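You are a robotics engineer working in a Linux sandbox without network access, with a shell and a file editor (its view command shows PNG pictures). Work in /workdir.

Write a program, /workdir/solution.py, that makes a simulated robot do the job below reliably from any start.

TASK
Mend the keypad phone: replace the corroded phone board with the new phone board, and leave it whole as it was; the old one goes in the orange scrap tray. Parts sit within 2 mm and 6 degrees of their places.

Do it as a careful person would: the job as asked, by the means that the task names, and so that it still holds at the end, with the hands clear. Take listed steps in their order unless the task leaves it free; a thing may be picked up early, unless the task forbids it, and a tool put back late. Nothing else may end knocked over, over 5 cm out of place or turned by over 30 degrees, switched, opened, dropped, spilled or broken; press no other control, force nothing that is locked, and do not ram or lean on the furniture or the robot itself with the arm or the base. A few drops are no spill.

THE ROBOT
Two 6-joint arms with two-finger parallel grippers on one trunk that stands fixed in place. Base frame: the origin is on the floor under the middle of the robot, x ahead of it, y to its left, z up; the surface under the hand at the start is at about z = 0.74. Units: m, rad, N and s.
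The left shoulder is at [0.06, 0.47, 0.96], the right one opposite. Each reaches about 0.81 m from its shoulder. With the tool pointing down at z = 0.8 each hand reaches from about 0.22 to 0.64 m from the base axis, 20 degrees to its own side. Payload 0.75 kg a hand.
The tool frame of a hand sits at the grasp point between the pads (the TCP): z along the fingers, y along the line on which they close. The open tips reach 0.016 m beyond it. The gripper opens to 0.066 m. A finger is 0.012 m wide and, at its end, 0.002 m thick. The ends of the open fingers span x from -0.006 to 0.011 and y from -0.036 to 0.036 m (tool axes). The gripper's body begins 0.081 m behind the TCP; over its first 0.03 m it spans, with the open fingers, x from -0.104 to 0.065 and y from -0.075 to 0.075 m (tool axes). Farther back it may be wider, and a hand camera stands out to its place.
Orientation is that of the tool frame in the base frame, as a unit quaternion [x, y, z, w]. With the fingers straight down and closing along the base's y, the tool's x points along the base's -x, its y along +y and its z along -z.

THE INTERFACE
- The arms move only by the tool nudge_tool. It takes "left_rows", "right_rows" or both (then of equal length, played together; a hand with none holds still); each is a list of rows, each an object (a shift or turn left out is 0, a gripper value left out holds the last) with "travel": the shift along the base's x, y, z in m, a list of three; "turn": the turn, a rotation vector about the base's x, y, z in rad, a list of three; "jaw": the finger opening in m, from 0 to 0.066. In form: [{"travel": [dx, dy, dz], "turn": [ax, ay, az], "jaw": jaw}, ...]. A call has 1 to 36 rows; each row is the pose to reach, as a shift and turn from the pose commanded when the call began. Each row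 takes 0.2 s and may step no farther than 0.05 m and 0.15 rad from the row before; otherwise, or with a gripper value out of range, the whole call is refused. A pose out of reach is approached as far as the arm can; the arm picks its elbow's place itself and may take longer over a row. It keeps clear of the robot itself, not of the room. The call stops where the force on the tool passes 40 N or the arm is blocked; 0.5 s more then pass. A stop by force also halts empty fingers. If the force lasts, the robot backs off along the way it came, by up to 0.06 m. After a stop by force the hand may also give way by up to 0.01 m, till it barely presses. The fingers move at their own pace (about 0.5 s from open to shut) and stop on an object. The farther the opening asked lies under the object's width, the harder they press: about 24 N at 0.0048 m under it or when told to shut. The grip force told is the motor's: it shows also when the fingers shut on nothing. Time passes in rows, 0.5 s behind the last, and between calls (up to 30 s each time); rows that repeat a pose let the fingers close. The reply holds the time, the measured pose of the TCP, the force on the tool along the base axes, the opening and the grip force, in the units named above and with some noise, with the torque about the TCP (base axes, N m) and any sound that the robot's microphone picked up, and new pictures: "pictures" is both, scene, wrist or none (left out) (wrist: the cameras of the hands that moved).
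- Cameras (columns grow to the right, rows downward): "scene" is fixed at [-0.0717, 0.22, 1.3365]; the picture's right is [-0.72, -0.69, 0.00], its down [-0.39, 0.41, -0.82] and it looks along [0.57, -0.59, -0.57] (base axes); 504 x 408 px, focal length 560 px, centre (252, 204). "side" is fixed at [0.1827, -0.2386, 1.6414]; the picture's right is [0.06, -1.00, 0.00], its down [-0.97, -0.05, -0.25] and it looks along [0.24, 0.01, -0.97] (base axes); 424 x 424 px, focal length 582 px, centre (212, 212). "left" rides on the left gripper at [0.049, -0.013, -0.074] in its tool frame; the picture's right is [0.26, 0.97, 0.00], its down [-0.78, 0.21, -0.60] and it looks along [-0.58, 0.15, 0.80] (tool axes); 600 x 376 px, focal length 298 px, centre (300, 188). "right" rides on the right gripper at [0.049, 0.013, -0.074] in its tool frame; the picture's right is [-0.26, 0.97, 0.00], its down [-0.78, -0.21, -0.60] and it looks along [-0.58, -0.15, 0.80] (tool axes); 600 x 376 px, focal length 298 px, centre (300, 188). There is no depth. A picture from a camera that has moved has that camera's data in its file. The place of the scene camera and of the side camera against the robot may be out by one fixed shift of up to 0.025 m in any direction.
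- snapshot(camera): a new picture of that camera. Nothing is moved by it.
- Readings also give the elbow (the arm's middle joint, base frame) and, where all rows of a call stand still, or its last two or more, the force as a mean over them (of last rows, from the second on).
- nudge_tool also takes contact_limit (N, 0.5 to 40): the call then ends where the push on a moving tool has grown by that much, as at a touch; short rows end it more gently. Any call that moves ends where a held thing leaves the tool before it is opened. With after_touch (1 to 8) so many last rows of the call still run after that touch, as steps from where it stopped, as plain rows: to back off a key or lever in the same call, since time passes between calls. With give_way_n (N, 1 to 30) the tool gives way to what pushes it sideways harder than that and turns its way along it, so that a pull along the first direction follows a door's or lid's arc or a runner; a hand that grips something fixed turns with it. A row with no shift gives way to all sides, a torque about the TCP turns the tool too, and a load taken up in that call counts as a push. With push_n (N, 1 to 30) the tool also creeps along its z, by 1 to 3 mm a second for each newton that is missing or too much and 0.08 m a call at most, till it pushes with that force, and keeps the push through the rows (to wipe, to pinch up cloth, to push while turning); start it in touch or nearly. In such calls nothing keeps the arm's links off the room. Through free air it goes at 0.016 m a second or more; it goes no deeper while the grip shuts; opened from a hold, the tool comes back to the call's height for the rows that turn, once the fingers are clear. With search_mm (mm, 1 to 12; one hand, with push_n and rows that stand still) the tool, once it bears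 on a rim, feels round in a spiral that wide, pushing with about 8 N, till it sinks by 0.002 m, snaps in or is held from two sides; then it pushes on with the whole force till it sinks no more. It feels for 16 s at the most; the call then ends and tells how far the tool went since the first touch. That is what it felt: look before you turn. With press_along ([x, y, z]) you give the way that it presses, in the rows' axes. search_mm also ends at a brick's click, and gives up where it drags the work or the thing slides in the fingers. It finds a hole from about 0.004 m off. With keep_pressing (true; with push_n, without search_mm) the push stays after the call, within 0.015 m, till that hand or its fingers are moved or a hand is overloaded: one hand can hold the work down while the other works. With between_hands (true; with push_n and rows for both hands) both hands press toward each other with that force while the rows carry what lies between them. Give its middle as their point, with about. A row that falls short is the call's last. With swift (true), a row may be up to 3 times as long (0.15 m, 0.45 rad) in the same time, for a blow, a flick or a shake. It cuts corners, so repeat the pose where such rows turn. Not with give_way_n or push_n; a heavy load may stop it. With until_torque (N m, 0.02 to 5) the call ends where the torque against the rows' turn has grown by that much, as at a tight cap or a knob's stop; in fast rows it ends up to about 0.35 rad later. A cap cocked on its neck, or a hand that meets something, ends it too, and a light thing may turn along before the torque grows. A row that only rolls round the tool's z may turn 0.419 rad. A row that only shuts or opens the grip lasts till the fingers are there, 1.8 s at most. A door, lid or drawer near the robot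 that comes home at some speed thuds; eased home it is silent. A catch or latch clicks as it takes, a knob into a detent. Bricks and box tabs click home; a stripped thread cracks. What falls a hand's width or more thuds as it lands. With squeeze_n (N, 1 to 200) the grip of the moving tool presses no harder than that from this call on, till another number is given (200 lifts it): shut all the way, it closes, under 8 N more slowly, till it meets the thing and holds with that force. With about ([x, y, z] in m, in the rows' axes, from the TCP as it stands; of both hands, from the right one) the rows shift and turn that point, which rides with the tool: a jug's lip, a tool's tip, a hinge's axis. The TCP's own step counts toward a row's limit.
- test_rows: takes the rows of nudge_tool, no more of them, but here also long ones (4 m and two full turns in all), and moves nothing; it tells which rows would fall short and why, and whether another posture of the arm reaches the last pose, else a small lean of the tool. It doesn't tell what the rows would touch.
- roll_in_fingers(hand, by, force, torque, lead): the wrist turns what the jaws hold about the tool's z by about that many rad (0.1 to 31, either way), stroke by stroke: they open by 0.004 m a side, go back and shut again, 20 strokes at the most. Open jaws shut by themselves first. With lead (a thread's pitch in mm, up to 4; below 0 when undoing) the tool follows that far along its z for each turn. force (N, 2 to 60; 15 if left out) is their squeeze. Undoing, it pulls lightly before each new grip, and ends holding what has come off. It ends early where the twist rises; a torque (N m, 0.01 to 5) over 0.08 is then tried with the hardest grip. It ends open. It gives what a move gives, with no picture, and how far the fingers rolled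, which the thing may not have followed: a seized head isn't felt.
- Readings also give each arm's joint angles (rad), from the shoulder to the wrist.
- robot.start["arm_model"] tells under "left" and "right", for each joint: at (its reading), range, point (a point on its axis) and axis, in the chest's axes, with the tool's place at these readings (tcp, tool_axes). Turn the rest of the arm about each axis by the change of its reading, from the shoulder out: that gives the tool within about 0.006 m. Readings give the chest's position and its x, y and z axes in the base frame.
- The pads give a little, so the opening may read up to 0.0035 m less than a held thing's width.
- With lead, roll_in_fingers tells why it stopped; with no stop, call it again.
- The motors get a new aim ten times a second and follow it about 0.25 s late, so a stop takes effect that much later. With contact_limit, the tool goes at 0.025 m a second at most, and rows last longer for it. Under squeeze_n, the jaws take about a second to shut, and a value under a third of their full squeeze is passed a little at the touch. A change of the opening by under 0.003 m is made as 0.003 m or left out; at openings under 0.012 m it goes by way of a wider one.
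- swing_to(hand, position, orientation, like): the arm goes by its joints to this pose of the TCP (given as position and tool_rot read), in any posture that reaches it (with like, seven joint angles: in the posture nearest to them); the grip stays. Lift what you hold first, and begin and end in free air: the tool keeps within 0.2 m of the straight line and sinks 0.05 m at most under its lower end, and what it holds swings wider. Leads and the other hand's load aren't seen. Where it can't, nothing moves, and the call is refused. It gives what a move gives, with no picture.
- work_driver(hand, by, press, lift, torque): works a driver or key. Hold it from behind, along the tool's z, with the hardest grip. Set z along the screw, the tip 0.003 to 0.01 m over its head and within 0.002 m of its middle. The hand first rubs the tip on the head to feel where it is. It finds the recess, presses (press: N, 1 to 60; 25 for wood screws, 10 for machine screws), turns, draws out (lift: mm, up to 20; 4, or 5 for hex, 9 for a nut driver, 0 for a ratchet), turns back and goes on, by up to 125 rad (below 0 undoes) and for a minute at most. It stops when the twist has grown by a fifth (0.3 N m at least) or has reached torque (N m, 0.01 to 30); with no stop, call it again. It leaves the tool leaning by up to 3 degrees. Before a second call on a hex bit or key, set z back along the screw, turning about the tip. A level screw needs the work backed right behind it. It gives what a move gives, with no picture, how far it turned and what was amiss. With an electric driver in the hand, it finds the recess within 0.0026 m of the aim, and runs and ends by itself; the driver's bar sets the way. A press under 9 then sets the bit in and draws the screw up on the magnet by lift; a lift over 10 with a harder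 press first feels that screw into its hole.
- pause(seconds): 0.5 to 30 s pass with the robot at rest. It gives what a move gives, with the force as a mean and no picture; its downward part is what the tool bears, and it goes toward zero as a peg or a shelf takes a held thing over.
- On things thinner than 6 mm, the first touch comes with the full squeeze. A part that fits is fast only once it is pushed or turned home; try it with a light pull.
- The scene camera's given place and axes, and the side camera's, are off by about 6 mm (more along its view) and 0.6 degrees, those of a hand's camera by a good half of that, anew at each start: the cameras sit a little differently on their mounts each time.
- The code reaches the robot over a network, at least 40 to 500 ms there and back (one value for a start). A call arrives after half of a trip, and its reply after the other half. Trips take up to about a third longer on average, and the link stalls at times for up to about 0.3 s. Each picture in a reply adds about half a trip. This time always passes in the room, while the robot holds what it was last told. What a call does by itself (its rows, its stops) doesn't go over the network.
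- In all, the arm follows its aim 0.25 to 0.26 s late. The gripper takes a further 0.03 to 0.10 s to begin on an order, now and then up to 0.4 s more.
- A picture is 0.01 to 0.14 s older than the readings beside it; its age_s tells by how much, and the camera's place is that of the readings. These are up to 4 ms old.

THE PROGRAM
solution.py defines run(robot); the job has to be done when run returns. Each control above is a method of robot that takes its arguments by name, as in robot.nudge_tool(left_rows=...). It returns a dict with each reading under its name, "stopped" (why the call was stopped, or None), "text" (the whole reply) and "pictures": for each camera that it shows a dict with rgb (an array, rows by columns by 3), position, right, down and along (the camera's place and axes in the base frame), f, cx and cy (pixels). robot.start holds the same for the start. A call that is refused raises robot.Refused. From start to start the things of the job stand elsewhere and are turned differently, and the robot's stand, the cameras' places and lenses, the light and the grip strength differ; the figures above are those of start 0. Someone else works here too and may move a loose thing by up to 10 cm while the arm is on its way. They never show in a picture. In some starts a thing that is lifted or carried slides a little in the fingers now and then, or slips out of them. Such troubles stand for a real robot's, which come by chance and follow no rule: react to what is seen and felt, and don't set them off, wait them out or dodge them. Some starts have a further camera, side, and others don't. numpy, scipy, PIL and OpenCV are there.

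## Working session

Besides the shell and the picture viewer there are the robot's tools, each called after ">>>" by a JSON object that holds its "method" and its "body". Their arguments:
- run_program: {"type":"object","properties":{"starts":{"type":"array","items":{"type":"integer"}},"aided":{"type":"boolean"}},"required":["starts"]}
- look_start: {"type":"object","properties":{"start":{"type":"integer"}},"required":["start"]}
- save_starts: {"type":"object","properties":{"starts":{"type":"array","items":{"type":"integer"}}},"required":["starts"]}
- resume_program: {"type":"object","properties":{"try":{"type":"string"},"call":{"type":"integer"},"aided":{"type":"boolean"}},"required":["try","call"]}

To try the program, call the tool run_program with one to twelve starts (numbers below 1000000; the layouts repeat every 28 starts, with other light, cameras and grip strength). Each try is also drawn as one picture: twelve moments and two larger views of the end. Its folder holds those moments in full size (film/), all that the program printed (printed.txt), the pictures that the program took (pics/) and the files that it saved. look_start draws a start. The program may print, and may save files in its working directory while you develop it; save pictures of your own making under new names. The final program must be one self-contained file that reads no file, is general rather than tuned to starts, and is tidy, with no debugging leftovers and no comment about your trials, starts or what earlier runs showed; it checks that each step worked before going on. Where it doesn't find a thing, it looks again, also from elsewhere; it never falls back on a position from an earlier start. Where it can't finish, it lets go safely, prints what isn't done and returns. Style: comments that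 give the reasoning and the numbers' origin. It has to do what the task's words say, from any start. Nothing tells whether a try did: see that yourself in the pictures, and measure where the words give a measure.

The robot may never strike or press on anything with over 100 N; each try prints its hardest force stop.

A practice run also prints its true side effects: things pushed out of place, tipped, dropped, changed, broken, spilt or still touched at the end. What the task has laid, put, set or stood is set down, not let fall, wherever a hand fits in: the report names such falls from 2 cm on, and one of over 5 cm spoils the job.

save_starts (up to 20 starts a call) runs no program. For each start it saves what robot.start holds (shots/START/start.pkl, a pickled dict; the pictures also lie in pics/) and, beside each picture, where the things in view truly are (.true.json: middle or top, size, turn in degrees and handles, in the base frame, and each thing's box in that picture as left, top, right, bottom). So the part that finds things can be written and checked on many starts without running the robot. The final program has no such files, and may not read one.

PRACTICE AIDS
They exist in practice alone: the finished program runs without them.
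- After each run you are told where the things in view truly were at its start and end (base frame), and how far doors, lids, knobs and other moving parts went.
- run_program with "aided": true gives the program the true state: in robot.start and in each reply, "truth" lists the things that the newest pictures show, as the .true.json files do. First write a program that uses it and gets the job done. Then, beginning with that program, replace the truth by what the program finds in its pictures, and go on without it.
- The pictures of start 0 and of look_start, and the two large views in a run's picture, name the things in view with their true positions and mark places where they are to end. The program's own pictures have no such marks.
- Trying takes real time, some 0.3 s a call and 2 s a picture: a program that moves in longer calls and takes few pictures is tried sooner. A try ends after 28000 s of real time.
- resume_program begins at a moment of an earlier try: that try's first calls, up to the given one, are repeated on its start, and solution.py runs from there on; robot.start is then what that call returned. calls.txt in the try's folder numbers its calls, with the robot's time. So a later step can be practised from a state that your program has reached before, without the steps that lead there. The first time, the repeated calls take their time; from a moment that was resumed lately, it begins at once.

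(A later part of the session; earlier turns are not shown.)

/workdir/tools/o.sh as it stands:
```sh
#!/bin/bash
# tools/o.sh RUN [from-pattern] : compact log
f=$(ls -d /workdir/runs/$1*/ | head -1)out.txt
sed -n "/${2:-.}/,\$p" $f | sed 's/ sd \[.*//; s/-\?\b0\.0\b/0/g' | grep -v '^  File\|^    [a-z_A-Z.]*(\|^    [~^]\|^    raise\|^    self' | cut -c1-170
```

View /workdir/runs/064_start134/film.png

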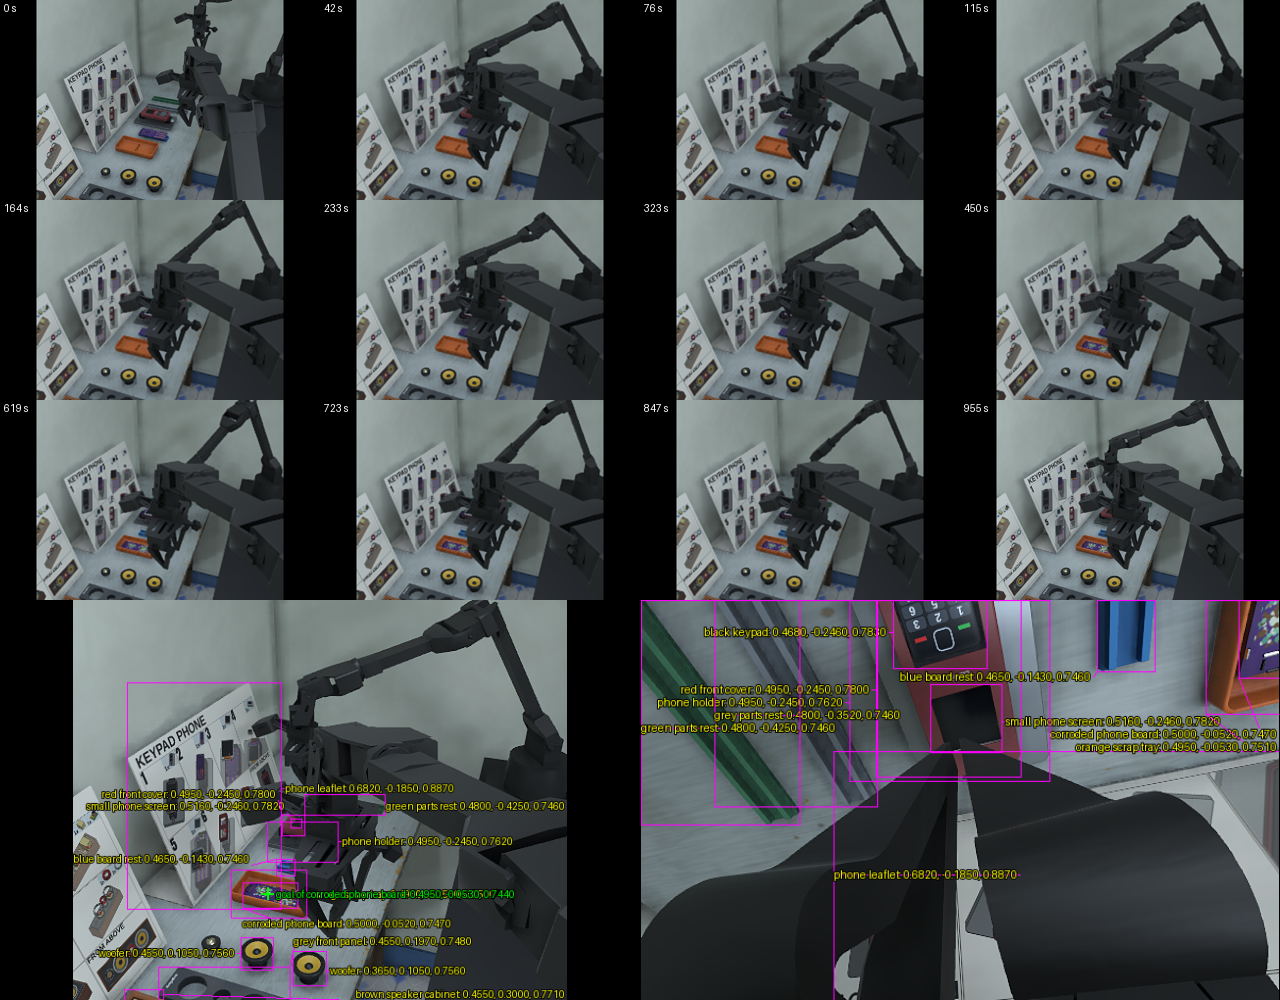

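>>> {"method": "run_program", "body": {"starts": [135,136,137,138,139,140,141,142,143,144,145,146]}}

```text
start 135: the program ran to its end; ended at 826 s after 500 calls; force stops 0; side effects: none; picture: runs/065_start135/film.png
truly, at the start (base frame, m): new phone board middle [0.419, -0.128, 0.755], turned -94.0 degrees; small phone screen middle [0.467, -0.245, 0.782], turned -90.0 degrees; black keypad middle [0.418, -0.245, 0.783], turned -90.0 degrees; red front cover middle [0.445, -0.245, 0.78], turned -90.0 degrees; scrap top [0.445, -0.05, 0.744], turned -90.0 degrees; woofer middle [0.315, 0.105, 0.756], turned -90.0 degrees; blue board rest middle [0.418, -0.128, 0.746], turned -94.0 degrees; orange scrap tray middle [0.445, -0.05, 0.751], turned -90.0 degrees; woofer middle [0.405, 0.105, 0.756], turned -90.0 degrees; grey parts rest middle [0.43, -0.35, 0.746], turned -90.0 degrees; tweeter middle [0.49, 0.105, 0.752], turned -90.0 degrees; phone holder middle [0.445, -0.245, 0.762], turned -90.0 degrees; green parts rest middle [0.43, -0.425, 0.746], turned -90.0 degrees; grey front panel middle [0.405, 0.197, 0.748], turned -90.0 degrees; phone leaflet middle [0.625, -0.286, 0.887], turned -92.0 degrees; brown speaker cabinet middle [0.405, 0.3, 0.771], turned -90.0 degrees
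truly, at the end (base frame, m): new phone board middle [0.446, -0.245, 0.779], turned -90.0 degrees; small phone screen middle [0.467, -0.245, 0.782], turned -90.0 degrees; black keypad middle [0.418, -0.245, 0.783], turned -90.0 degrees; red front cover middle [0.445, -0.245, 0.78], turned -90.0 degrees; corroded phone board middle [0.446, -0.053, 0.747], turned -90.0 degrees; scrap top [0.445, -0.052, 0.744], turned -90.0 degrees; phone holder middle [0.445, -0.245, 0.762], turned -90.0 degrees; phone leaflet middle [0.625, -0.286, 0.887], turned -92.0 degrees; grey parts rest middle [0.43, -0.35, 0.746], turned -90.0 degrees; blue board rest middle [0.418, -0.128, 0.746], turned -94.0 degrees; green parts rest middle [0.43, -0.425, 0.746], turned -90.0 degrees; orange scrap tray middle [0.445, -0.052, 0.751], turned -90.0 degrees; woofer middle [0.315, 0.105, 0.756], turned -90.0 degrees; brown speaker cabinet middle [0.405, 0.3, 0.771], turned -90.0 degrees; grey front panel middle [0.405, 0.197, 0.748], turned -90.0 degrees; woofer middle [0.405, 0.105, 0.756], turned -90.0 degrees
The phone is mended and the old board is in the tray.
calls 500 pics 101 634s

start 136: the program ran to its end; ended at 792 s after 576 calls; force stops 0; side effects: none; picture: runs/065_start136/film.png
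truly, at the start (base frame, m): new phone board middle [0.468, -0.15, 0.755], turned -89.0 degrees; small phone screen middle [0.467, -0.245, 0.782], turned -90.0 degrees; black keypad middle [0.418, -0.245, 0.783], turned -90.0 degrees; red front cover middle [0.445, -0.245, 0.78], turned -90.0 degrees; scrap top [0.445, -0.05, 0.744], turned -90.0 degrees; woofer middle [0.315, 0.105, 0.756], turned -90.0 degrees; woofer middle [0.405, 0.105, 0.756], turned -90.0 degrees; orange scrap tray middle [0.445, -0.05, 0.751], turned -90.0 degrees; tweeter middle [0.49, 0.105, 0.752], turned -90.0 degrees; blue board rest middle [0.467, -0.15, 0.746], turned -89.0 degrees; grey front panel middle [0.405, 0.197, 0.748], turned -90.0 degrees; green parts rest middle [0.43, -0.425, 0.746], turned -90.0 degrees; grey parts rest middle [0.43, -0.35, 0.746], turned -90.0 degrees; phone holder middle [0.445, -0.245, 0.762], turned -90.0 degrees; brown speaker cabinet middle [0.405, 0.3, 0.771], turned -90.0 degrees; phone leaflet middle [0.616, -0.264, 0.887], turned -91.0 degrees
truly, at the end (base frame, m): new phone board middle [0.446, -0.245, 0.779], turned -90.0 degrees; small phone screen middle [0.467, -0.246, 0.782], turned -90.0 degrees; black keypad middle [0.417, -0.245, 0.783], turned -90.0 degrees; red front cover middle [0.445, -0.245, 0.78], turned -90.0 degrees; corroded phone board middle [0.446, -0.052, 0.747], turned -90.0 degrees; scrap top [0.445, -0.052, 0.744], turned -90.0 degrees; phone holder middle [0.445, -0.245, 0.762], turned -90.0 degrees; phone leaflet middle [0.616, -0.264, 0.887], turned -91.0 degrees; blue board rest middle [0.467, -0.15, 0.746], turned -89.0 degrees; grey parts rest middle [0.43, -0.35, 0.746], turned -90.0 degrees; green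 parts rest middle [0.43, -0.425, 0.746], turned -90.0 degrees; orange scrap tray middle [0.445, -0.052, 0.751], turned -90.0 degrees; woofer middle [0.315, 0.105, 0.756], turned -90.0 degrees; brown speaker cabinet middle [0.405, 0.3, 0.771], turned -90.0 degrees; grey front panel middle [0.405, 0.197, 0.748], turned -90.0 degrees; woofer middle [0.405, 0.105, 0.756], turned -90.0 degrees
The phone is mended and the old board is in the tray.
calls 576 pics 99 626s

start 137: the program ran to its end; ended at 719 s after 503 calls; force stops 0; side effects: none; picture: runs/065_start137/film.png
truly, at the start (base frame, m): new phone board middle [0.429, -0.147, 0.755], turned -93.0 degrees; small phone screen middle [0.467, -0.245, 0.782], turned -90.0 degrees; black keypad middle [0.418, -0.245, 0.783], turned -90.0 degrees; red front cover middle [0.445, -0.245, 0.78], turned -90.0 degrees; scrap top [0.445, -0.05, 0.744], turned -90.0 degrees; woofer middle [0.315, 0.105, 0.756], turned -90.0 degrees; woofer middle [0.405, 0.105, 0.756], turned -90.0 degrees; orange scrap tray middle [0.445, -0.05, 0.751], turned -90.0 degrees; tweeter middle [0.49, 0.105, 0.752], turned -90.0 degrees; blue board rest middle [0.428, -0.147, 0.746], turned -93.0 degrees; grey front panel middle [0.405, 0.197, 0.748], turned -90.0 degrees; phone holder middle [0.445, -0.245, 0.762], turned -90.0 degrees; green parts rest middle [0.43, -0.425, 0.746], turned -90.0 degrees; grey parts rest middle [0.43, -0.35, 0.746], turned -90.0 degrees; brown speaker cabinet middle [0.405, 0.3, 0.771], turned -90.0 degrees; phone leaflet middle [0.62, -0.25, 0.887], turned -89.0 degrees
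truly, at the end (base frame, m): new phone board middle [0.446, -0.245, 0.779], turned -90.0 degrees; small phone screen middle [0.466, -0.245, 0.782], turned -90.0 degrees; black keypad middle [0.417, -0.245, 0.783], turned -90.0 degrees; red front cover middle [0.445, -0.245, 0.78], turned -90.0 degrees; corroded phone board middle [0.445, -0.048, 0.747], turned -90.0 degrees; scrap top [0.445, -0.048, 0.744], turned -91.0 degrees; phone holder middle [0.445, -0.245, 0.762], turned -90.0 degrees; phone leaflet middle [0.62, -0.25, 0.887], turned -89.0 degrees; blue board rest middle [0.428, -0.147, 0.746], turned -93.0 degrees; grey parts rest middle [0.43, -0.35, 0.746], turned -90.0 degrees; green parts rest middle [0.43, -0.425, 0.746], turned -90.0 degrees; orange scrap tray middle [0.445, -0.048, 0.751], turned -91.0 degrees; woofer middle [0.315, 0.105, 0.756], turned -90.0 degrees; brown speaker cabinet middle [0.405, 0.3, 0.771], turned -90.0 degrees; grey front panel middle [0.405, 0.197, 0.748], turned -90.0 degrees; woofer middle [0.405, 0.105, 0.756], turned -90.0 degrees
The phone is mended and the old board is in the tray.
calls 503 pics 99 556s

start 138: the program ran to its end; ended at 771 s after 618 calls; force stops 0; side effects: none; picture: runs/065_start138/film.png
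truly, at the start (base frame, m): new phone board middle [0.471, -0.147, 0.755], turned -102.0 degrees; small phone screen middle [0.467, -0.245, 0.782], turned -90.0 degrees; black keypad middle [0.418, -0.245, 0.783], turned -90.0 degrees; red front cover middle [0.445, -0.245, 0.78], turned -90.0 degrees; scrap top [0.445, -0.05, 0.744], turned -90.0 degrees; orange scrap tray middle [0.445, -0.05, 0.751], turned -90.0 degrees; woofer middle [0.315, 0.105, 0.756], turned -90.0 degrees; woofer middle [0.405, 0.105, 0.756], turned -90.0 degrees; grey parts rest middle [0.43, -0.35, 0.746], turned -90.0 degrees; green parts rest middle [0.43, -0.425, 0.746], turned -90.0 degrees; blue board rest middle [0.47, -0.147, 0.746], turned -102.0 degrees; tweeter middle [0.49, 0.105, 0.752], turned -90.0 degrees; phone holder middle [0.445, -0.245, 0.762], turned -90.0 degrees; grey front panel middle [0.405, 0.197, 0.748], turned -90.0 degrees; phone leaflet middle [0.629, -0.235, 0.887], turned -92.0 degrees; brown speaker cabinet middle [0.405, 0.3, 0.771], turned -90.0 degrees
truly, at the end (base frame, m): new phone board middle [0.447, -0.244, 0.779], turned -90.0 degrees; small phone screen middle [0.468, -0.244, 0.782], turned -89.0 degrees; black keypad middle [0.418, -0.245, 0.783], turned -90.0 degrees; red front cover middle [0.445, -0.245, 0.78], turned -90.0 degrees; corroded phone board middle [0.445, -0.051, 0.747], turned -89.0 degrees; scrap top [0.445, -0.051, 0.744], turned -90.0 degrees; phone holder middle [0.445, -0.245, 0.762], turned -90.0 degrees; blue board rest middle [0.47, -0.147, 0.746], turned -102.0 degrees; phone leaflet middle [0.629, -0.235, 0.887], turned -92.0 degrees; grey parts rest middle [0.43, -0.35, 0.746], turned -90.0 degrees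; green parts rest middle [0.43, -0.425, 0.746], turned -90.0 degrees; orange scrap tray middle [0.445, -0.051, 0.751], turned -90.0 degrees; woofer middle [0.315, 0.105, 0.756], turned -90.0 degrees; brown speaker cabinet middle [0.405, 0.3, 0.771], turned -90.0 degrees; grey front panel middle [0.405, 0.197, 0.748], turned -90.0 degrees; woofer middle [0.405, 0.105, 0.756], turned -90.0 degrees
The phone is mended and the old board is in the tray.
calls 618 pics 107 591s

start 139: the program ran to its end; ended at 873 s after 571 calls; force stops 0; side effects: none; picture: runs/065_start139/film.png
truly, at the start (base frame, m): new phone board middle [0.489, -0.145, 0.755], turned -85.0 degrees; small phone screen middle [0.517, -0.245, 0.782], turned -90.0 degrees; black keypad middle [0.468, -0.245, 0.783], turned -90.0 degrees; red front cover middle [0.495, -0.245, 0.78], turned -90.0 degrees; scrap top [0.487, -0.043, 0.744], turned -95.0 degrees; woofer middle [0.365, 0.105, 0.756], turned -90.0 degrees; orange scrap tray middle [0.487, -0.043, 0.751], turned -95.0 degrees; woofer middle [0.455, 0.105, 0.756], turned -90.0 degrees; blue board rest middle [0.488, -0.145, 0.746], turned -85.0 degrees; grey front panel middle [0.455, 0.197, 0.748], turned -90.0 degrees; tweeter middle [0.54, 0.105, 0.752], turned -90.0 degrees; phone holder middle [0.495, -0.245, 0.762], turned -90.0 degrees; grey parts rest middle [0.48, -0.35, 0.746], turned -90.0 degrees; green parts rest middle [0.48, -0.425, 0.746], turned -90.0 degrees; brown speaker cabinet middle [0.455, 0.3, 0.771], turned -90.0 degrees; phone leaflet middle [0.683, -0.213, 0.887], turned -89.0 degrees
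truly, at the end (base frame, m): new phone board middle [0.496, -0.245, 0.779], turned -90.0 degrees; small phone screen middle [0.517, -0.244, 0.782], turned -90.0 degrees; black keypad middle [0.467, -0.245, 0.783], turned -90.0 degrees; red front cover middle [0.495, -0.245, 0.78], turned -91.0 degrees; corroded phone board middle [0.488, -0.047, 0.747], turned -94.0 degrees; scrap top [0.487, -0.046, 0.744], turned -94.0 degrees; phone holder middle [0.495, -0.245, 0.762], turned -90.0 degrees; blue board rest middle [0.488, -0.145, 0.746], turned -85.0 degrees; grey parts rest middle [0.48, -0.35, 0.746], turned -90.0 degrees; phone leaflet middle [0.683, -0.213, 0.887], turned -89.0 degrees; green parts rest middle [0.48, -0.425, 0.746], turned -90.0 degrees; orange scrap tray middle [0.487, -0.046, 0.751], turned -94.0 degrees; woofer middle [0.365, 0.105, 0.756], turned -90.0 degrees; brown speaker cabinet middle [0.455, 0.3, 0.771], turned -90.0 degrees; grey front panel middle [0.455, 0.197, 0.748], turned -90.0 degrees; woofer middle [0.455, 0.105, 0.756], turned -90.0 degrees
The phone is mended and the old board is in the tray.
calls 571 pics 104 681s

start 140: the program ran to its end; ended at 710 s after 574 calls; force stops 0; side effects: none; picture: runs/065_start140/film.png
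truly, at the start (base frame, m): new phone board middle [0.441, -0.15, 0.755], turned -89.0 degrees; small phone screen middle [0.467, -0.245, 0.782], turned -90.0 degrees; black keypad middle [0.418, -0.245, 0.783], turned -90.0 degrees; red front cover middle [0.445, -0.245, 0.78], turned -90.0 degrees; scrap top [0.445, -0.05, 0.744], turned -90.0 degrees; woofer middle [0.315, 0.105, 0.756], turned -90.0 degrees; woofer middle [0.405, 0.105, 0.756], turned -90.0 degrees; orange scrap tray middle [0.445, -0.05, 0.751], turned -90.0 degrees; tweeter middle [0.49, 0.105, 0.752], turned -90.0 degrees; blue board rest middle [0.44, -0.15, 0.746], turned -89.0 degrees; grey front panel middle [0.405, 0.197, 0.748], turned -90.0 degrees; grey parts rest middle [0.43, -0.35, 0.746], turned -90.0 degrees; green parts rest middle [0.43, -0.425, 0.746], turned -90.0 degrees; phone leaflet middle [0.625, -0.273, 0.887], turned -88.0 degrees; phone holder middle [0.445, -0.245, 0.762], turned -90.0 degrees; brown speaker cabinet middle [0.405, 0.3, 0.771], turned -90.0 degrees
truly, at the end (base frame, m): new phone board middle [0.446, -0.245, 0.779], turned -90.0 degrees; small phone screen middle [0.466, -0.245, 0.782], turned -89.0 degrees; black keypad middle [0.418, -0.245, 0.783], turned -90.0 degrees; red front cover middle [0.445, -0.245, 0.78], turned -90.0 degrees; corroded phone board middle [0.447, -0.051, 0.747], turned -90.0 degrees; scrap top [0.445, -0.051, 0.744], turned -90.0 degrees; phone holder middle [0.445, -0.245, 0.762], turned -90.0 degrees; blue board rest middle [0.44, -0.15, 0.746], turned -89.0 degrees; phone leaflet middle [0.625, -0.273, 0.887], turned -88.0 degrees; grey parts rest middle [0.43, -0.35, 0.746], turned -90.0 degrees; green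 parts rest middle [0.43, -0.425, 0.746], turned -90.0 degrees; orange scrap tray middle [0.445, -0.051, 0.751], turned -90.0 degrees; woofer middle [0.315, 0.105, 0.756], turned -90.0 degrees; brown speaker cabinet middle [0.405, 0.3, 0.771], turned -90.0 degrees; grey front panel middle [0.405, 0.197, 0.748], turned -90.0 degrees; woofer middle [0.405, 0.105, 0.756], turned -90.0 degrees
the keypad has shifted in the fingers
The phone is mended and the old board is in the tray.
calls 574 pics 120 578s

start 141: the program ran to its end; ended at 741 s after 541 calls; force stops 0; side effects: none; picture: runs/065_start141/film.png
truly, at the start (base frame, m): new phone board middle [0.511, -0.149, 0.755], turned -85.0 degrees; small phone screen middle [0.517, -0.245, 0.782], turned -90.0 degrees; black keypad middle [0.468, -0.245, 0.783], turned -90.0 degrees; red front cover middle [0.495, -0.245, 0.78], turned -90.0 degrees; scrap top [0.495, -0.05, 0.744], turned -90.0 degrees; woofer middle [0.365, 0.105, 0.756], turned -90.0 degrees; woofer middle [0.455, 0.105, 0.756], turned -90.0 degrees; orange scrap tray middle [0.495, -0.05, 0.751], turned -90.0 degrees; grey parts rest middle [0.48, -0.35, 0.746], turned -90.0 degrees; green parts rest middle [0.48, -0.425, 0.746], turned -90.0 degrees; blue board rest middle [0.51, -0.149, 0.746], turned -85.0 degrees; tweeter middle [0.54, 0.105, 0.752], turned -90.0 degrees; phone holder middle [0.495, -0.245, 0.762], turned -90.0 degrees; grey front panel middle [0.455, 0.197, 0.748], turned -90.0 degrees; phone leaflet middle [0.674, -0.244, 0.887], turned -91.0 degrees; brown speaker cabinet middle [0.455, 0.3, 0.771], turned -90.0 degrees
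truly, at the end (base frame, m): new phone board middle [0.495, -0.245, 0.779], turned -90.0 degrees; small phone screen middle [0.516, -0.246, 0.782], turned -90.0 degrees; black keypad middle [0.467, -0.246, 0.783], turned -90.0 degrees; red front cover middle [0.495, -0.245, 0.78], turned -90.0 degrees; corroded phone board middle [0.494, -0.052, 0.747], turned -90.0 degrees; scrap top [0.494, -0.053, 0.744], turned -90.0 degrees; phone holder middle [0.495, -0.245, 0.762], turned -90.0 degrees; phone leaflet middle [0.674, -0.244, 0.887], turned -91.0 degrees; blue board rest middle [0.51, -0.149, 0.746], turned -85.0 degrees; grey parts rest middle [0.48, -0.35, 0.746], turned -90.0 degrees; green parts rest middle [0.48, -0.425, 0.746], turned -90.0 degrees; orange scrap tray middle [0.494, -0.053, 0.751], turned -90.0 degrees; woofer middle [0.365, 0.105, 0.756], turned -90.0 degrees; brown speaker cabinet middle [0.455, 0.3, 0.771], turned -90.0 degrees; grey front panel middle [0.455, 0.197, 0.748], turned -90.0 degrees; woofer middle [0.455, 0.105, 0.756], turned -90.0 degrees
a move was stopped in row 3 (right hand): the held thing left the tool; the commanded pose
the old board has slipped out of the fingers
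The phone is mended and the old board is in the tray.
calls 541 pics 98 569s

start 142: the program ran to its end; ended at 802 s after 686 calls; force stops 0; side effects: none; picture: runs/065_start142/film.png
truly, at the start (base frame, m): new phone board middle [0.442, -0.144, 0.755], turned -87.0 degrees; small phone screen middle [0.467, -0.245, 0.782], turned -90.0 degrees; black keypad middle [0.418, -0.245, 0.783], turned -90.0 degrees; red front cover middle [0.445, -0.245, 0.78], turned -90.0 degrees; scrap top [0.457, -0.056, 0.744], turned -80.0 degrees; woofer middle [0.315, 0.105, 0.756], turned -90.0 degrees; woofer middle [0.405, 0.105, 0.756], turned -90.0 degrees; orange scrap tray middle [0.457, -0.056, 0.751], turned -80.0 degrees; blue board rest middle [0.441, -0.144, 0.746], turned -87.0 degrees; tweeter middle [0.49, 0.105, 0.752], turned -90.0 degrees; grey front panel middle [0.405, 0.197, 0.748], turned -90.0 degrees; phone holder middle [0.445, -0.245, 0.762], turned -90.0 degrees; grey parts rest middle [0.43, -0.35, 0.746], turned -90.0 degrees; green parts rest middle [0.43, -0.425, 0.746], turned -90.0 degrees; brown speaker cabinet middle [0.405, 0.3, 0.771], turned -90.0 degrees; phone leaflet middle [0.619, -0.243, 0.887], turned -89.0 degrees
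truly, at the end (base frame, m): new phone board middle [0.446, -0.245, 0.779], turned -89.0 degrees; small phone screen middle [0.467, -0.244, 0.782], turned -89.0 degrees; black keypad middle [0.418, -0.245, 0.783], turned -90.0 degrees; red front cover middle [0.445, -0.245, 0.78], turned -90.0 degrees; corroded phone board middle [0.458, -0.055, 0.747], turned -80.0 degrees; scrap top [0.457, -0.055, 0.744], turned -81.0 degrees; phone holder middle [0.445, -0.245, 0.762], turned -90.0 degrees; phone leaflet middle [0.619, -0.243, 0.887], turned -89.0 degrees; blue board rest middle [0.441, -0.144, 0.746], turned -87.0 degrees; grey parts rest middle [0.429, -0.351, 0.746], turned -90.0 degrees; green parts rest middle [0.43, -0.425, 0.746], turned -90.0 degrees; orange scrap tray middle [0.457, -0.055, 0.751], turned -81.0 degrees; woofer middle [0.315, 0.105, 0.756], turned -90.0 degrees; brown speaker cabinet middle [0.405, 0.3, 0.771], turned -90.0 degrees; grey front panel middle [0.405, 0.197, 0.748], turned -90.0 degrees; woofer middle [0.405, 0.105, 0.756], turned -90.0 degrees
a move was stopped in row 6 (right hand): the held thing left the tool; the commanded pose
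the keypad has slipped out of the fingers
the keypad has shifted in the fingers
The phone is mended and the old board is in the tray.
calls 686 pics 126 671s

start 143: the program ran to its end; ended at 725 s after 592 calls; force stops 0; side effects: none; picture: runs/065_start143/film.png
truly, at the start (base frame, m): new phone board middle [0.466, -0.139, 0.755], turned -79.0 degrees; small phone screen middle [0.517, -0.245, 0.782], turned -90.0 degrees; black keypad middle [0.468, -0.245, 0.783], turned -90.0 degrees; red front cover middle [0.495, -0.245, 0.78], turned -90.0 degrees; scrap top [0.495, -0.05, 0.744], turned -90.0 degrees; woofer middle [0.365, 0.105, 0.756], turned -90.0 degrees; woofer middle [0.455, 0.105, 0.756], turned -90.0 degrees; orange scrap tray middle [0.495, -0.05, 0.751], turned -90.0 degrees; grey front panel middle [0.455, 0.197, 0.748], turned -90.0 degrees; tweeter middle [0.54, 0.105, 0.752], turned -90.0 degrees; blue board rest middle [0.465, -0.139, 0.746], turned -79.0 degrees; green parts rest middle [0.48, -0.425, 0.746], turned -90.0 degrees; grey parts rest middle [0.48, -0.35, 0.746], turned -90.0 degrees; brown speaker cabinet middle [0.455, 0.3, 0.771], turned -90.0 degrees; phone holder middle [0.495, -0.245, 0.762], turned -90.0 degrees; phone leaflet middle [0.679, -0.238, 0.887], turned -92.0 degrees
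truly, at the end (base frame, m): new phone board middle [0.497, -0.245, 0.779], turned -90.0 degrees; small phone screen middle [0.518, -0.245, 0.782], turned -90.0 degrees; black keypad middle [0.468, -0.245, 0.783], turned -90.0 degrees; red front cover middle [0.495, -0.245, 0.78], turned -90.0 degrees; corroded phone board middle [0.497, -0.051, 0.747], turned -89.0 degrees; scrap top [0.495, -0.052, 0.744], turned -90.0 degrees; phone holder middle [0.495, -0.245, 0.762], turned -90.0 degrees; phone leaflet middle [0.679, -0.238, 0.887], turned -92.0 degrees; grey parts rest middle [0.48, -0.35, 0.746], turned -90.0 degrees; blue board rest middle [0.465, -0.139, 0.746], turned -79.0 degrees; green parts rest middle [0.48, -0.425, 0.746], turned -90.0 degrees; orange scrap tray middle [0.495, -0.052, 0.751], turned -90.0 degrees; woofer middle [0.365, 0.105, 0.756], turned -90.0 degrees; brown speaker cabinet middle [0.455, 0.3, 0.771], turned -90.0 degrees; grey front panel middle [0.455, 0.197, 0.748], turned -90.0 degrees; woofer middle [0.455, 0.105, 0.756], turned -90.0 degrees
The phone is mended and the old board is in the tray.
calls 592 pics 104 582s

start 144: the program ran to its end; ended at 929 s after 612 calls; force stops 0; side effects: none; picture: runs/065_start144/film.png
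truly, at the start (base frame, m): new phone board middle [0.418, -0.128, 0.755], turned -92.0 degrees; small phone screen middle [0.467, -0.245, 0.782], turned -90.0 degrees; black keypad middle [0.418, -0.245, 0.783], turned -90.0 degrees; red front cover middle [0.445, -0.245, 0.78], turned -90.0 degrees; scrap top [0.445, -0.05, 0.744], turned -90.0 degrees; woofer middle [0.315, 0.105, 0.756], turned -90.0 degrees; woofer middle [0.405, 0.105, 0.756], turned -90.0 degrees; orange scrap tray middle [0.445, -0.05, 0.751], turned -90.0 degrees; blue board rest middle [0.417, -0.128, 0.746], turned -92.0 degrees; tweeter middle [0.49, 0.105, 0.752], turned -90.0 degrees; grey front panel middle [0.405, 0.197, 0.748], turned -90.0 degrees; grey parts rest middle [0.43, -0.35, 0.746], turned -90.0 degrees; green parts rest middle [0.43, -0.425, 0.746], turned -90.0 degrees; phone holder middle [0.445, -0.245, 0.762], turned -90.0 degrees; phone leaflet middle [0.611, -0.217, 0.887], turned -90.0 degrees; brown speaker cabinet middle [0.405, 0.3, 0.771], turned -90.0 degrees
truly, at the end (base frame, m): new phone board middle [0.445, -0.246, 0.779], turned -90.0 degrees; small phone screen middle [0.466, -0.246, 0.782], turned -90.0 degrees; black keypad middle [0.417, -0.246, 0.783], turned -90.0 degrees; red front cover middle [0.445, -0.245, 0.78], turned -90.0 degrees; corroded phone board middle [0.447, -0.049, 0.747], turned -90.0 degrees; scrap top [0.446, -0.05, 0.744], turned -90.0 degrees; phone holder middle [0.445, -0.245, 0.762], turned -90.0 degrees; phone leaflet middle [0.611, -0.217, 0.887], turned -90.0 degrees; grey parts rest middle [0.43, -0.35, 0.746], turned -90.0 degrees; blue board rest middle [0.417, -0.128, 0.746], turned -92.0 degrees; green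 parts rest middle [0.43, -0.425, 0.746], turned -90.0 degrees; orange scrap tray middle [0.446, -0.05, 0.751], turned -90.0 degrees; woofer middle [0.315, 0.105, 0.756], turned -90.0 degrees; brown speaker cabinet middle [0.405, 0.3, 0.771], turned -90.0 degrees; grey front panel middle [0.405, 0.197, 0.748], turned -90.0 degrees; woofer middle [0.405, 0.105, 0.756], turned -90.0 degrees
The phone is mended and the old board is in the tray.
calls 612 pics 109 704s

start 145: the program ran to its end; ended at 690 s after 617 calls; force stops 0; side effects: none; picture: runs/065_start145/film.png
truly, at the start (base frame, m): new phone board middle [0.414, -0.143, 0.755], turned -90.0 degrees; small phone screen middle [0.467, -0.245, 0.782], turned -90.0 degrees; black keypad middle [0.418, -0.245, 0.783], turned -90.0 degrees; red front cover middle [0.445, -0.245, 0.78], turned -90.0 degrees; scrap top [0.445, -0.05, 0.744], turned -90.0 degrees; woofer middle [0.315, 0.105, 0.756], turned -90.0 degrees; woofer middle [0.405, 0.105, 0.756], turned -90.0 degrees; orange scrap tray middle [0.445, -0.05, 0.751], turned -90.0 degrees; blue board rest middle [0.413, -0.143, 0.746], turned -90.0 degrees; grey parts rest middle [0.43, -0.35, 0.746], turned -90.0 degrees; phone holder middle [0.445, -0.245, 0.762], turned -90.0 degrees; tweeter middle [0.49, 0.105, 0.752], turned -90.0 degrees; green parts rest middle [0.43, -0.425, 0.746], turned -90.0 degrees; grey front panel middle [0.405, 0.197, 0.748], turned -90.0 degrees; phone leaflet middle [0.624, -0.252, 0.887], turned -89.0 degrees; brown speaker cabinet middle [0.405, 0.3, 0.771], turned -90.0 degrees
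truly, at the end (base frame, m): new phone board middle [0.445, -0.246, 0.779], turned -90.0 degrees; small phone screen middle [0.466, -0.245, 0.782], turned -90.0 degrees; black keypad middle [0.417, -0.246, 0.783], turned -90.0 degrees; red front cover middle [0.445, -0.245, 0.78], turned -90.0 degrees; corroded phone board middle [0.447, -0.051, 0.747], turned -90.0 degrees; scrap top [0.445, -0.05, 0.744], turned -90.0 degrees; phone holder middle [0.445, -0.245, 0.762], turned -90.0 degrees; phone leaflet middle [0.624, -0.252, 0.887], turned -89.0 degrees; blue board rest middle [0.413, -0.143, 0.746], turned -90.0 degrees; grey parts rest middle [0.43, -0.35, 0.746], turned -90.0 degrees; green parts rest middle [0.43, -0.425, 0.746], turned -90.0 degrees; orange scrap tray middle [0.445, -0.05, 0.751], turned -90.0 degrees; woofer middle [0.315, 0.105, 0.756], turned -90.0 degrees; brown speaker cabinet middle [0.405, 0.3, 0.771], turned -90.0 degrees; grey front panel middle [0.405, 0.197, 0.748], turned -90.0 degrees; woofer middle [0.405, 0.105, 0.756], turned -90.0 degrees
The phone is mended and the old board is in the tray.
calls 617 pics 103 570s

start 146: the program ran to its end; ended at 1267 s after 1126 calls; force stops 0; side effects: none; picture: runs/065_start146/film.png
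truly, at the start (base frame, m): new phone board middle [0.435, -0.133, 0.755], turned -94.0 degrees; small phone screen middle [0.467, -0.245, 0.782], turned -90.0 degrees; black keypad middle [0.418, -0.245, 0.783], turned -90.0 degrees; red front cover middle [0.445, -0.245, 0.78], turned -90.0 degrees; scrap top [0.445, -0.05, 0.744], turned -90.0 degrees; woofer middle [0.315, 0.105, 0.756], turned -90.0 degrees; grey parts rest middle [0.43, -0.35, 0.746], turned -90.0 degrees; green parts rest middle [0.43, -0.425, 0.746], turned -90.0 degrees; woofer middle [0.405, 0.105, 0.756], turned -90.0 degrees; orange scrap tray middle [0.445, -0.05, 0.751], turned -90.0 degrees; phone holder middle [0.445, -0.245, 0.762], turned -90.0 degrees; blue board rest middle [0.434, -0.133, 0.746], turned -94.0 degrees; tweeter middle [0.49, 0.105, 0.752], turned -90.0 degrees; phone leaflet middle [0.624, -0.25, 0.887], turned -87.0 degrees; grey front panel middle [0.405, 0.197, 0.748], turned -90.0 degrees; brown speaker cabinet middle [0.405, 0.3, 0.771], turned -90.0 degrees
truly, at the end (base frame, m): new phone board middle [0.446, -0.245, 0.779], turned -89.0 degrees; small phone screen middle [0.467, -0.245, 0.782], turned -89.0 degrees; black keypad middle [0.39, -0.349, 0.756], turned -90.0 degrees; red front cover middle [0.432, -0.425, 0.758], turned -90.0 degrees; corroded phone board middle [0.446, -0.051, 0.747], turned -90.0 degrees; scrap top [0.445, -0.05, 0.744], turned -90.0 degrees; grey parts rest middle [0.43, -0.35, 0.746], turned -90.0 degrees; green parts rest middle [0.43, -0.425, 0.746], turned -90.0 degrees; phone holder middle [0.445, -0.245, 0.762], turned -90.0 degrees; phone leaflet middle [0.624, -0.25, 0.887], turned -87.0 degrees; blue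 board rest middle [0.434, -0.133, 0.746], turned -94.0 degrees; woofer middle [0.315, 0.105, 0.756], turned -90.0 degrees; brown speaker cabinet middle [0.405, 0.3, 0.771], turned -90.0 degrees; grey front panel middle [0.405, 0.197, 0.748], turned -90.0 degrees; woofer middle [0.405, 0.105, 0.756], turned -90.0 degrees; orange scrap tray middle [0.445, -0.05, 0.751], turned -90.0 degrees
the keypad has shifted in the fingers
the keypad has shifted in the fingers
the keypad has shifted in the fingers
the keypad has shifted in the fingers
the keypad has shifted in the fingers
the keypad has shifted in the fingers
the keypad has shifted in the fingers
the keypad has shifted in the fingers
Stopped: the keypad has shifted in the fingers
Not done: the keypad is not in the phone; the front cover is not in the phone
calls 1126 pics 244 1092s
```

```bash
cd /workdir; tools/o.sh 065_start146 "STEP 8" | grep -v "deepen" | sed -n 1,62p | cut -c1-150
```

```text
STEP 8 keypad
    move c379 travel<visit<inspect [-78.7 0 10.0|0 0 0] err [-1.5 0.5 0|0.1 0 0] b -0.2 w 25.4
    move c382 travel<visit<inspect [8.3 -1.1 -10.0|-0.3 -0.1 -2.3] err [1.6 -0.3 0.7|-0.1 -0.5 0.2] b -0.3 w 25.4
  #73 c383 measure<spot<follow phone 493 0.85  d [-0.9 0 -0.7|-0.3 0.9 -0.1] hand [-38.5 -0.8 70.8|0.2 -1.4 0.3]
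  #73 c383 measure<inspect<fit phone 141 0.92  d [0.1 0.1 0.5|0.1 -0.4 0.1] hand [-38.2 -0.7 70.6|0.1 -1.0 0.2]
  #73 c383 inspect<fit new board 176 0.85  d [-0.4 -0.7 -0.1|0.1 -0.1 -0.3] hand [-33.2 -0.1 34.3|0 -0.9 0.6]
  #73 c383 inspect<fit screen 140 1.00  d [0.1 0.4 -0.1|0.7 -0.1 0.1] hand [-59.6 -0.1 30.4|-0.7 -0.7 0.5]
  SEATED True free 0.19 screen [0.1 0.4 -0.1|0.7 -0.1 0.1]
  #73 c383 inspect<fit earpiece 48 1.00  d [-1.0 -0.2 0|0 0 0.2] hand [-87.4 0.4 29.0|0 -0.9 0.4]
  SEATED True free -0.00 earpiece [-1.0 -0.2 0|0 0 0.2]
    move c384 travel<visit<locate [-24.5 -104.0 -0.6|-0.1 1.0 -0.6] err [-0.1 1.0 -1.2|0 0.2 0.2] b -0.2 w 25.4
  #74 c385 measure<spot<follow keypad 275 0.98  d [0.7 0.9 0|0.5 -0.5 0] hand [-0.5 1.2 53.4|-1.3 0.4 0.2]
    move c386 grip<pick<fit [0.7 -0.3 -43.7|1.3 -0.4 -0.2] err [-0.9 0.8 0.9|-0.3 -0.3 0.2] b 1.0 w 43.6
  #75 c387 measure<spot<follow keypad 291 0.98  d [-0.6 -0.7 -0.2|-0.1 -0.1 0] hand [-0.3 1.5 10.7|-0.2 -0.2 0.2]
    settle 1 calls [-0.3 1.5 3.1|-0.2 -0.2 0.2] -> [-0.9 -0.3 0.8|-0.3 0.1 0.1] b 1.0
    move c389 grip<pick<fit [1.0 0.4 -7.0|0.3 -0.1 -0.1] err [-0.7 -0.5 0.1|-0.3 0.1 0.1] b 0.4 w 43.6
    settle 5 calls [-0.7 -0.5 1.6|-0.3 0.1 0.1] -> [-0.4 0.1 0.3|-0.2 0.1 0.1] b -0.7
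  #76 c396 measure<spot<follow keypad 281 0.98  d [-0.1 -0.3 -0.1|-0.1 0 0] hand [-0.3 0.4 0.3|-0.1 0.2 0.1]
    jaws c397 [0 0.5 0|0.2 0.1 0.3] w 34.3 g 12.8 b -0.1
  #77 c398 check_hold<look<pick keypad 235 0.96  d [0 0.9 0.1|-0.1 -0.2 0.5] hand [-0.3 0 0.2|0.2 0.5 0]
    move c399 pick<fit [0 0 4.0|0 0 0] err [0 -0.1 -1.3|0 0 0.1] b -1.5 w 34.3
    move c400 pick<fit [0 0.1 5.3|0 0 -0.1] err [-0.3 -0.1 -1.6|0 0.1 -0.1] b -1.2 w 34.3
  #78 c401 check_hold<look<fit keypad 234 0.96  d [0 0 0|0 -0.1 0] hand [-0.3 0 0.2|0.2 0.6 -0.1]
    move c402 travel<visit<insert [0 0 36.8|0 0 0] err [-0.2 -0.8 -0.4|-0.1 0.1 -0.1] b -1.4 w 34.3
    move c403 travel<visit<insert [34.3 104.8 -0.2|-0.9 0.4 0] err [-0.1 -0.6 0|0.1 -0.1 -0.2] b -0.4 w 34.3
  #79 c404 check_hold<look<visit keypad 240 0.98  d [0 0 0|0 0 0] hand [-0.3 0 0.2|0.2 0.6 0]
  #79 c404 measure<spot<follow phone 345 0.99  d [0.3 -0.2 -0.2|0.1 -0.4 0.1] hand [-29.3 -0.3 58.5|0.3 0.9 -0.4]
    move c405 insert<fit [0.2 0.3 -7.4|-0.1 -0.2 0.4] err [0.1 -0.6 -1.0|0.1 0 -0.2] b 0.7 w 34.3
  #80 c406 check_hold<look<see_seat keypad 242 0.99  d [0 0 0|0 0.1 0] hand [-0.3 0 0.2|0.1 0.6 -0.1]
  #80 c406 measure<see_seat<line_up phone 341 0.98  d [-0.2 0.1 0.4|0 0.1 -0.1] hand [-29.0 -0.8 49.7|0.2 0.5 -0.1]
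  OFF c406 keypad [0.2 -0.8 6.6|0.1 -0.1 0] b 0.7
    settle 1 calls [-0.1 -1.2 1.6|0.1 -0.1 0] -> [-0.1 -0.7 1.0|0.1 -0.1 0.1] b 0.2
    settle 10 calls [-0.1 -0.7 1.0|0.1 -0.1 0.1] -> [-0.1 0.2 -0.1|0.3 -0.1 0] b 0.9
  #81 c418 check_hold<look<see_seat keypad 241 0.99  d [0 0 0|0 0.1 0] hand [-0.3 0 0.2|0.1 0.5 -0.1]
  #81 c418 measure<see_seat<line_up phone 348 0.98  d [-0.1 -0.1 -0.4|0 0 0] hand [-29.0 0.7 48.4|0.4 0.5 -0.1]
  OFF c418 keypad [0.3 0.8 5.3|0.3 0 0] b 0.9
    sink c419 3.8 [-0.7 -1.1 -3.1|-0.3 0.3 0] b 1.8
  #82 c423 check_hold<look<see_seat keypad 243 1.00  d [0 0 0.3|0.2 -2.3 -0.1] hand [-0.3 0 -0.1|-0.1 2.8 0]
  #82 c423 measure<see_seat<goes_in phone 371 0.97  d [0 0 0.1|0 0.1 0.1] hand [-29.7 -0.2 43.8|0.1 0.9 -0.1]
  OFF c423 keypad [-0.5 -0.2 1.0|0.2 -1.9 -0.1] b 6.1
  SEATED False held 1.99 keypad [-0.5 -0.2 1.0|0.2 -1.9 -0.1]
    slide c424 [0.22 0.65] [0.4 0.5 0|0 0 0] b 5.0
  #83 c425 check_hold<look<see_seat keypad 244 1.00  d [0 0 0|0 -0.2 0] hand [-0.3 0 -0.1|-0.1 3.0 0]
  #83 c425 measure<see_seat<goes_in phone 367 0.96  d [0 0 0|-0.1 0 -0.1] hand [-29.3 0.2 43.8|0.1 0.9 0]
  OFF c425 keypad [-0.1 0.3 1.0|0.3 -2.1 0] b 5.0
  SEATED False held 2.14 keypad [-0.1 0.3 1.0|0.3 -2.1 0]
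    slide c426 [-1.28 -0.98] [0.1 -0.1 -0.1|0 0 0] b 8.3
  #84 c427 check_hold<look<see_seat keypad 242 1.00  d [0 0 0|0.1 -0.1 0] hand [-0.3 0 -0.1|-0.2 3.1 0]
  #84 c427 measure<see_seat<goes_in phone 372 0.97  d [0.1 -0.1 0|0 0 0] hand [-29.3 0.2 43.7|0.2 0.9 0]
  OFF c427 keypad [0 0.2 1.0|0.4 -2.2 0] b 8.3
  SEATED False held 2.17 keypad [0 0.2 1.0|0.4 -2.2 0]
    slide c428 [-1.93 -1.31] [-0.1 0 -0.3|0 -0.1 0.1] b 9.5
  #85 c429 check_hold<look<see_seat keypad 243 1.00  d [0 0 0.1|0.4 0 0] hand [-0.3 0 -0.3|-0.7 3.1 0]
  #85 c429 measure<see_seat<goes_in phone 374 0.98  d [-0.1 0.1 0|0 0 0.1] hand [-29.3 0.2 43.4|0.2 0.8 0]
  OFF c429 keypad [0 0.2 0.8|0.9 -2.3 0] b 9.5
  SEATED False held 2.26 keypad [0 0.2 0.8|0.9 -2.3 0]
    move c430 insert<fit [0 0 7.6|0 0 0] err [-1.2 -0.9 -1.6|-0.2 0.3 0] b -2.0 w 34.3
  #86 c431 check_hold<look<see_seat keypad 242 1.00  d [0 0 0|0.2 0 0] hand [-0.3 -0.1 -0.3|-0.8 3.1 -0.1]
  #86 c431 measure<see_seat<line_up phone 345 0.98  d [0 0 0.3|0.1 -0.1 0] hand [-30.4 -0.6 49.2|-0.1 1.2 0]
  OFF c431 keypad [-1.1 -0.6 6.6|0.7 -1.9 0] b -2.0
    settle 2 calls [-1.4 -1.0 1.5|0.7 -1.9 0] -> [-0.7 0.4 0.9|0.3 -0.2 0.2] b -0.9
    settle 4 calls [-0.7 0.4 0.9|0.3 -0.2 0.2] -> [0.1 -0.1 0.6|0.2 -0.3 -0.2] b -0.1
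```

```bash
cd /workdir; for s in 146 140 142; do tools/o.sh 065_start$s "STEP 8" | grep -B1 "PRINT.*shifted" | grep -v "^--\|PRINT" | cut -c1-150;  tools/o.sh 065_start$s "STEP 8" | grep "check_hold<look<\(pick\|fit\)" | cut -c1-150; done
```

```text
    move c449 insert<fit [0 0 7.6|0 0 0] err [-0.9 -0.4 -2.0|-0.1 0.5 0] b -1.5 w 34.3
    move c556 insert<fit [0 0 7.7|0 0 0] err [-1.7 -0.9 -3.1|-0.1 0.5 0.1] b -1.5 w 34.3
    move c648 insert<fit [0 0 7.9|0 0 0] err [-1.8 -0.9 -3.0|-0.1 0.5 0] b -1.3 w 34.3
    move c728 insert<fit [0 0 8.0|0 0 0] err [-1.5 -0.9 -2.6|-0.2 0.3 0] b -1.6 w 34.3
    move c810 insert<fit [0 0 7.1|0 0 0] err [-1.4 -0.9 -2.6|-0.1 0.5 0] b -1.3 w 34.3
    move c928 insert<fit [0 0 8.3|0 0 0] err [-2.5 -1.4 -2.3|-0.3 0.6 0] b -1.4 w 34.3
    move c1003 insert<fit [0 0 7.6|0 0 0] err [-0.9 -1.2 -1.2|-0.2 0.5 0] b -1.5 w 34.3
    move c1112 insert<fit [0 0 6.9|0 0 0] err [-1.7 -0.5 -2.4|-0.2 0.6 0.1] b -1.8 w 34.3
  #77 c398 check_hold<look<pick keypad 235 0.96  d [0 0.9 0.1|-0.1 -0.2 0.5] hand [-0.3 0 0.2|0.2 0.5 0]
  #78 c401 check_hold<look<fit keypad 234 0.96  d [0 0 0|0 -0.1 0] hand [-0.3 0 0.2|0.2 0.6 -0.1]
  #98 c486 check_hold<look<pick keypad 238 0.98  d [-0.1 0.1 0.2|-0.9 -0.1 0.4] hand [0.1 0 -0.2|1.0 0.1 -0.5]
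  #99 c489 check_hold<look<fit keypad 238 0.98  d [0 0 0|-0.2 0 0] hand [0.2 0 -0.2|1.1 0.1 -0.6]
  #121 c586 check_hold<look<pick keypad 237 0.97  d [-0.3 0.2 0.1|-1.1 -0.2 0.1] hand [-0.3 0 -0.6|1.0 0.5 0.1]
  #122 c589 check_hold<look<fit keypad 238 0.98  d [0 0 0|-0.2 0 0] hand [-0.3 0 -0.6|1.2 0.5 0.1]
  #144 c689 check_hold<look<pick keypad 237 0.98  d [0.2 0.4 0.3|0.7 -0.2 -0.2] hand [0.5 0 0.1|-0.3 0.4 0]
  #145 c692 check_hold<look<fit keypad 235 0.97  d [0 0 0.1|0.2 0 0] hand [0.6 0 0.1|-0.4 0.4 0]
  #166 c770 check_hold<look<pick keypad 240 0.99  d [0.3 -0.2 0.2|-0.2 -0.1 0] hand [0.3 0 0.3|0.1 -0.2 0]
  #167 c773 check_hold<look<fit keypad 234 0.96  d [0 0 0.1|0 0 0] hand [0.3 0 0.2|0.1 -0.2 0]
  #188 c857 check_hold<look<pick keypad 233 0.96  d [0.2 -0.8 0.1|0 -0.1 0] hand [0.9 0 0.3|-0.2 0 0]
  #189 c860 check_hold<look<fit keypad 233 0.96  d [0 0 0|0 0 0] hand [0.9 0 0.3|-0.2 -0.1 0]
  #211 c979 check_hold<look<pick keypad 238 0.98  d [0 0.7 0.4|0.5 -0.2 0.1] hand [0.2 0 -0.1|-0.4 0 -0.1]
  #212 c982 check_hold<look<fit keypad 237 0.98  d [0 0 0.1|0.1 0 0] hand [0.2 0 -0.2|-0.5 0 -0.1]
  #227 c1050 check_hold<look<pick keypad 238 0.98  d [-0.3 0.8 -0.1|-0.8 0 -0.1] hand [0 0 0.2|0.8 0.1 0.1]
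  #228 c1053 check_hold<look<fit keypad 234 0.96  d [0 0 0|-0.2 0 0] hand [0 0 0.2|1.0 0.1 0.1]
    move c447 insert<fit [0 0 7.0|0 0 0] err [-0.3 -0.2 -1.4|0 0 0] b -1.1 w 34.3
  #74 c388 check_hold<look<pick keypad 233 0.95  d [0.3 -0.8 0.3|-1.3 -0.1 0.3] hand [-1.4 0 0.2|1.1 0.7 -0.3]
  #77 c406 check_hold<look<pick keypad 235 0.96  d [-0.3 -0.1 0.1|-0.5 0.1 0.1] hand [0.2 0 0.3|0.5 0.2 0.2]
  #78 c409 check_hold<look<fit keypad 235 0.96  d [0 0 0|0 0 0] hand [0.3 0 0.3|0.6 0.2 0.2]
  #99 c477 check_hold<look<pick keypad 237 0.98  d [0.7 -0.1 0.7|-2.0 -0.3 -0.2] hand [-1.2 0.1 0|2.0 0.5 -0.1]
  #102 c495 check_hold<look<pick keypad 234 0.96  d [0.4 0.5 0.5|-1.2 -0.2 -0.1] hand [-0.2 0.1 -0.1|1.5 0.2 0.1]
  #103 c498 check_hold<look<fit keypad 237 0.97  d [0 0 0.1|-0.2 0 0] hand [-0.2 0.1 -0.1|1.7 0.2 0.2]
  #112 c533 check_hold<look<pick front cover 160 1.00  d [0.1 -0.1 0.6|-0.5 -0.1 0] hand [0.5 0 -0.3|0.4 0.5 -0.2]
  #113 c536 check_hold<look<fit front cover 160 1.00  d [0 0 0.1|0 0 0] hand [0.5 0 -0.4|0.3 0.5 -0.2]
    move c550 insert<fit [0 0 7.2|0 0 0] err [-1.3 -0.9 -1.1|-0.3 0.4 0.1] b -1.7 w 34.2
  #75 c440 check_hold<look<pick keypad 237 0.96  d [0.4 0.5 0|0 0.1 0.1] hand [0.2 0 0.5|0 0 0.1]
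  #76 c443 check_hold<look<fit keypad 239 0.97  d [0 0 0|0 0 0] hand [0.2 0 0.5|0 0 0.1]
  #90 c525 check_hold<look<pick keypad 237 0.97  d [0.1 -0.1 0.3|0.8 -0.1 0] hand [-0.3 0 -0.7|-0.8 0 0.4]
  #91 c528 check_hold<look<fit keypad 241 0.98  d [0 0 0.1|0.1 0 0] hand [-0.3 0 -0.7|-1.0 0 0.3]
  #105 c590 check_hold<look<pick keypad 237 0.97  d [-0.5 -1.2 0.9|-3.1 0 0] hand [0.3 0.1 -0.9|3.0 0.2 -0.2]
  #108 c599 check_hold<look<pick keypad 231 0.95  d [0.2 -0.3 0.2|-0.3 0 0] hand [-0.4 0 0.1|0 0.4 -0.2]
  #109 c602 check_hold<look<fit keypad 238 0.98  d [0 0 0|-0.1 0 0] hand [-0.3 0 0.1|0.1 0.4 -0.2]
  #118 c643 check_hold<look<pick front cover 158 1.00  d [0.2 0.6 0.5|-0.1 -0.1 0.2] hand [0.5 0 -0.4|0.1 0.1 -0.1]
  #119 c646 check_hold<look<fit front cover 158 1.00  d [0 0 0|0 0 0] hand [0.5 0 -0.5|0.1 0.1 -0.1]
```

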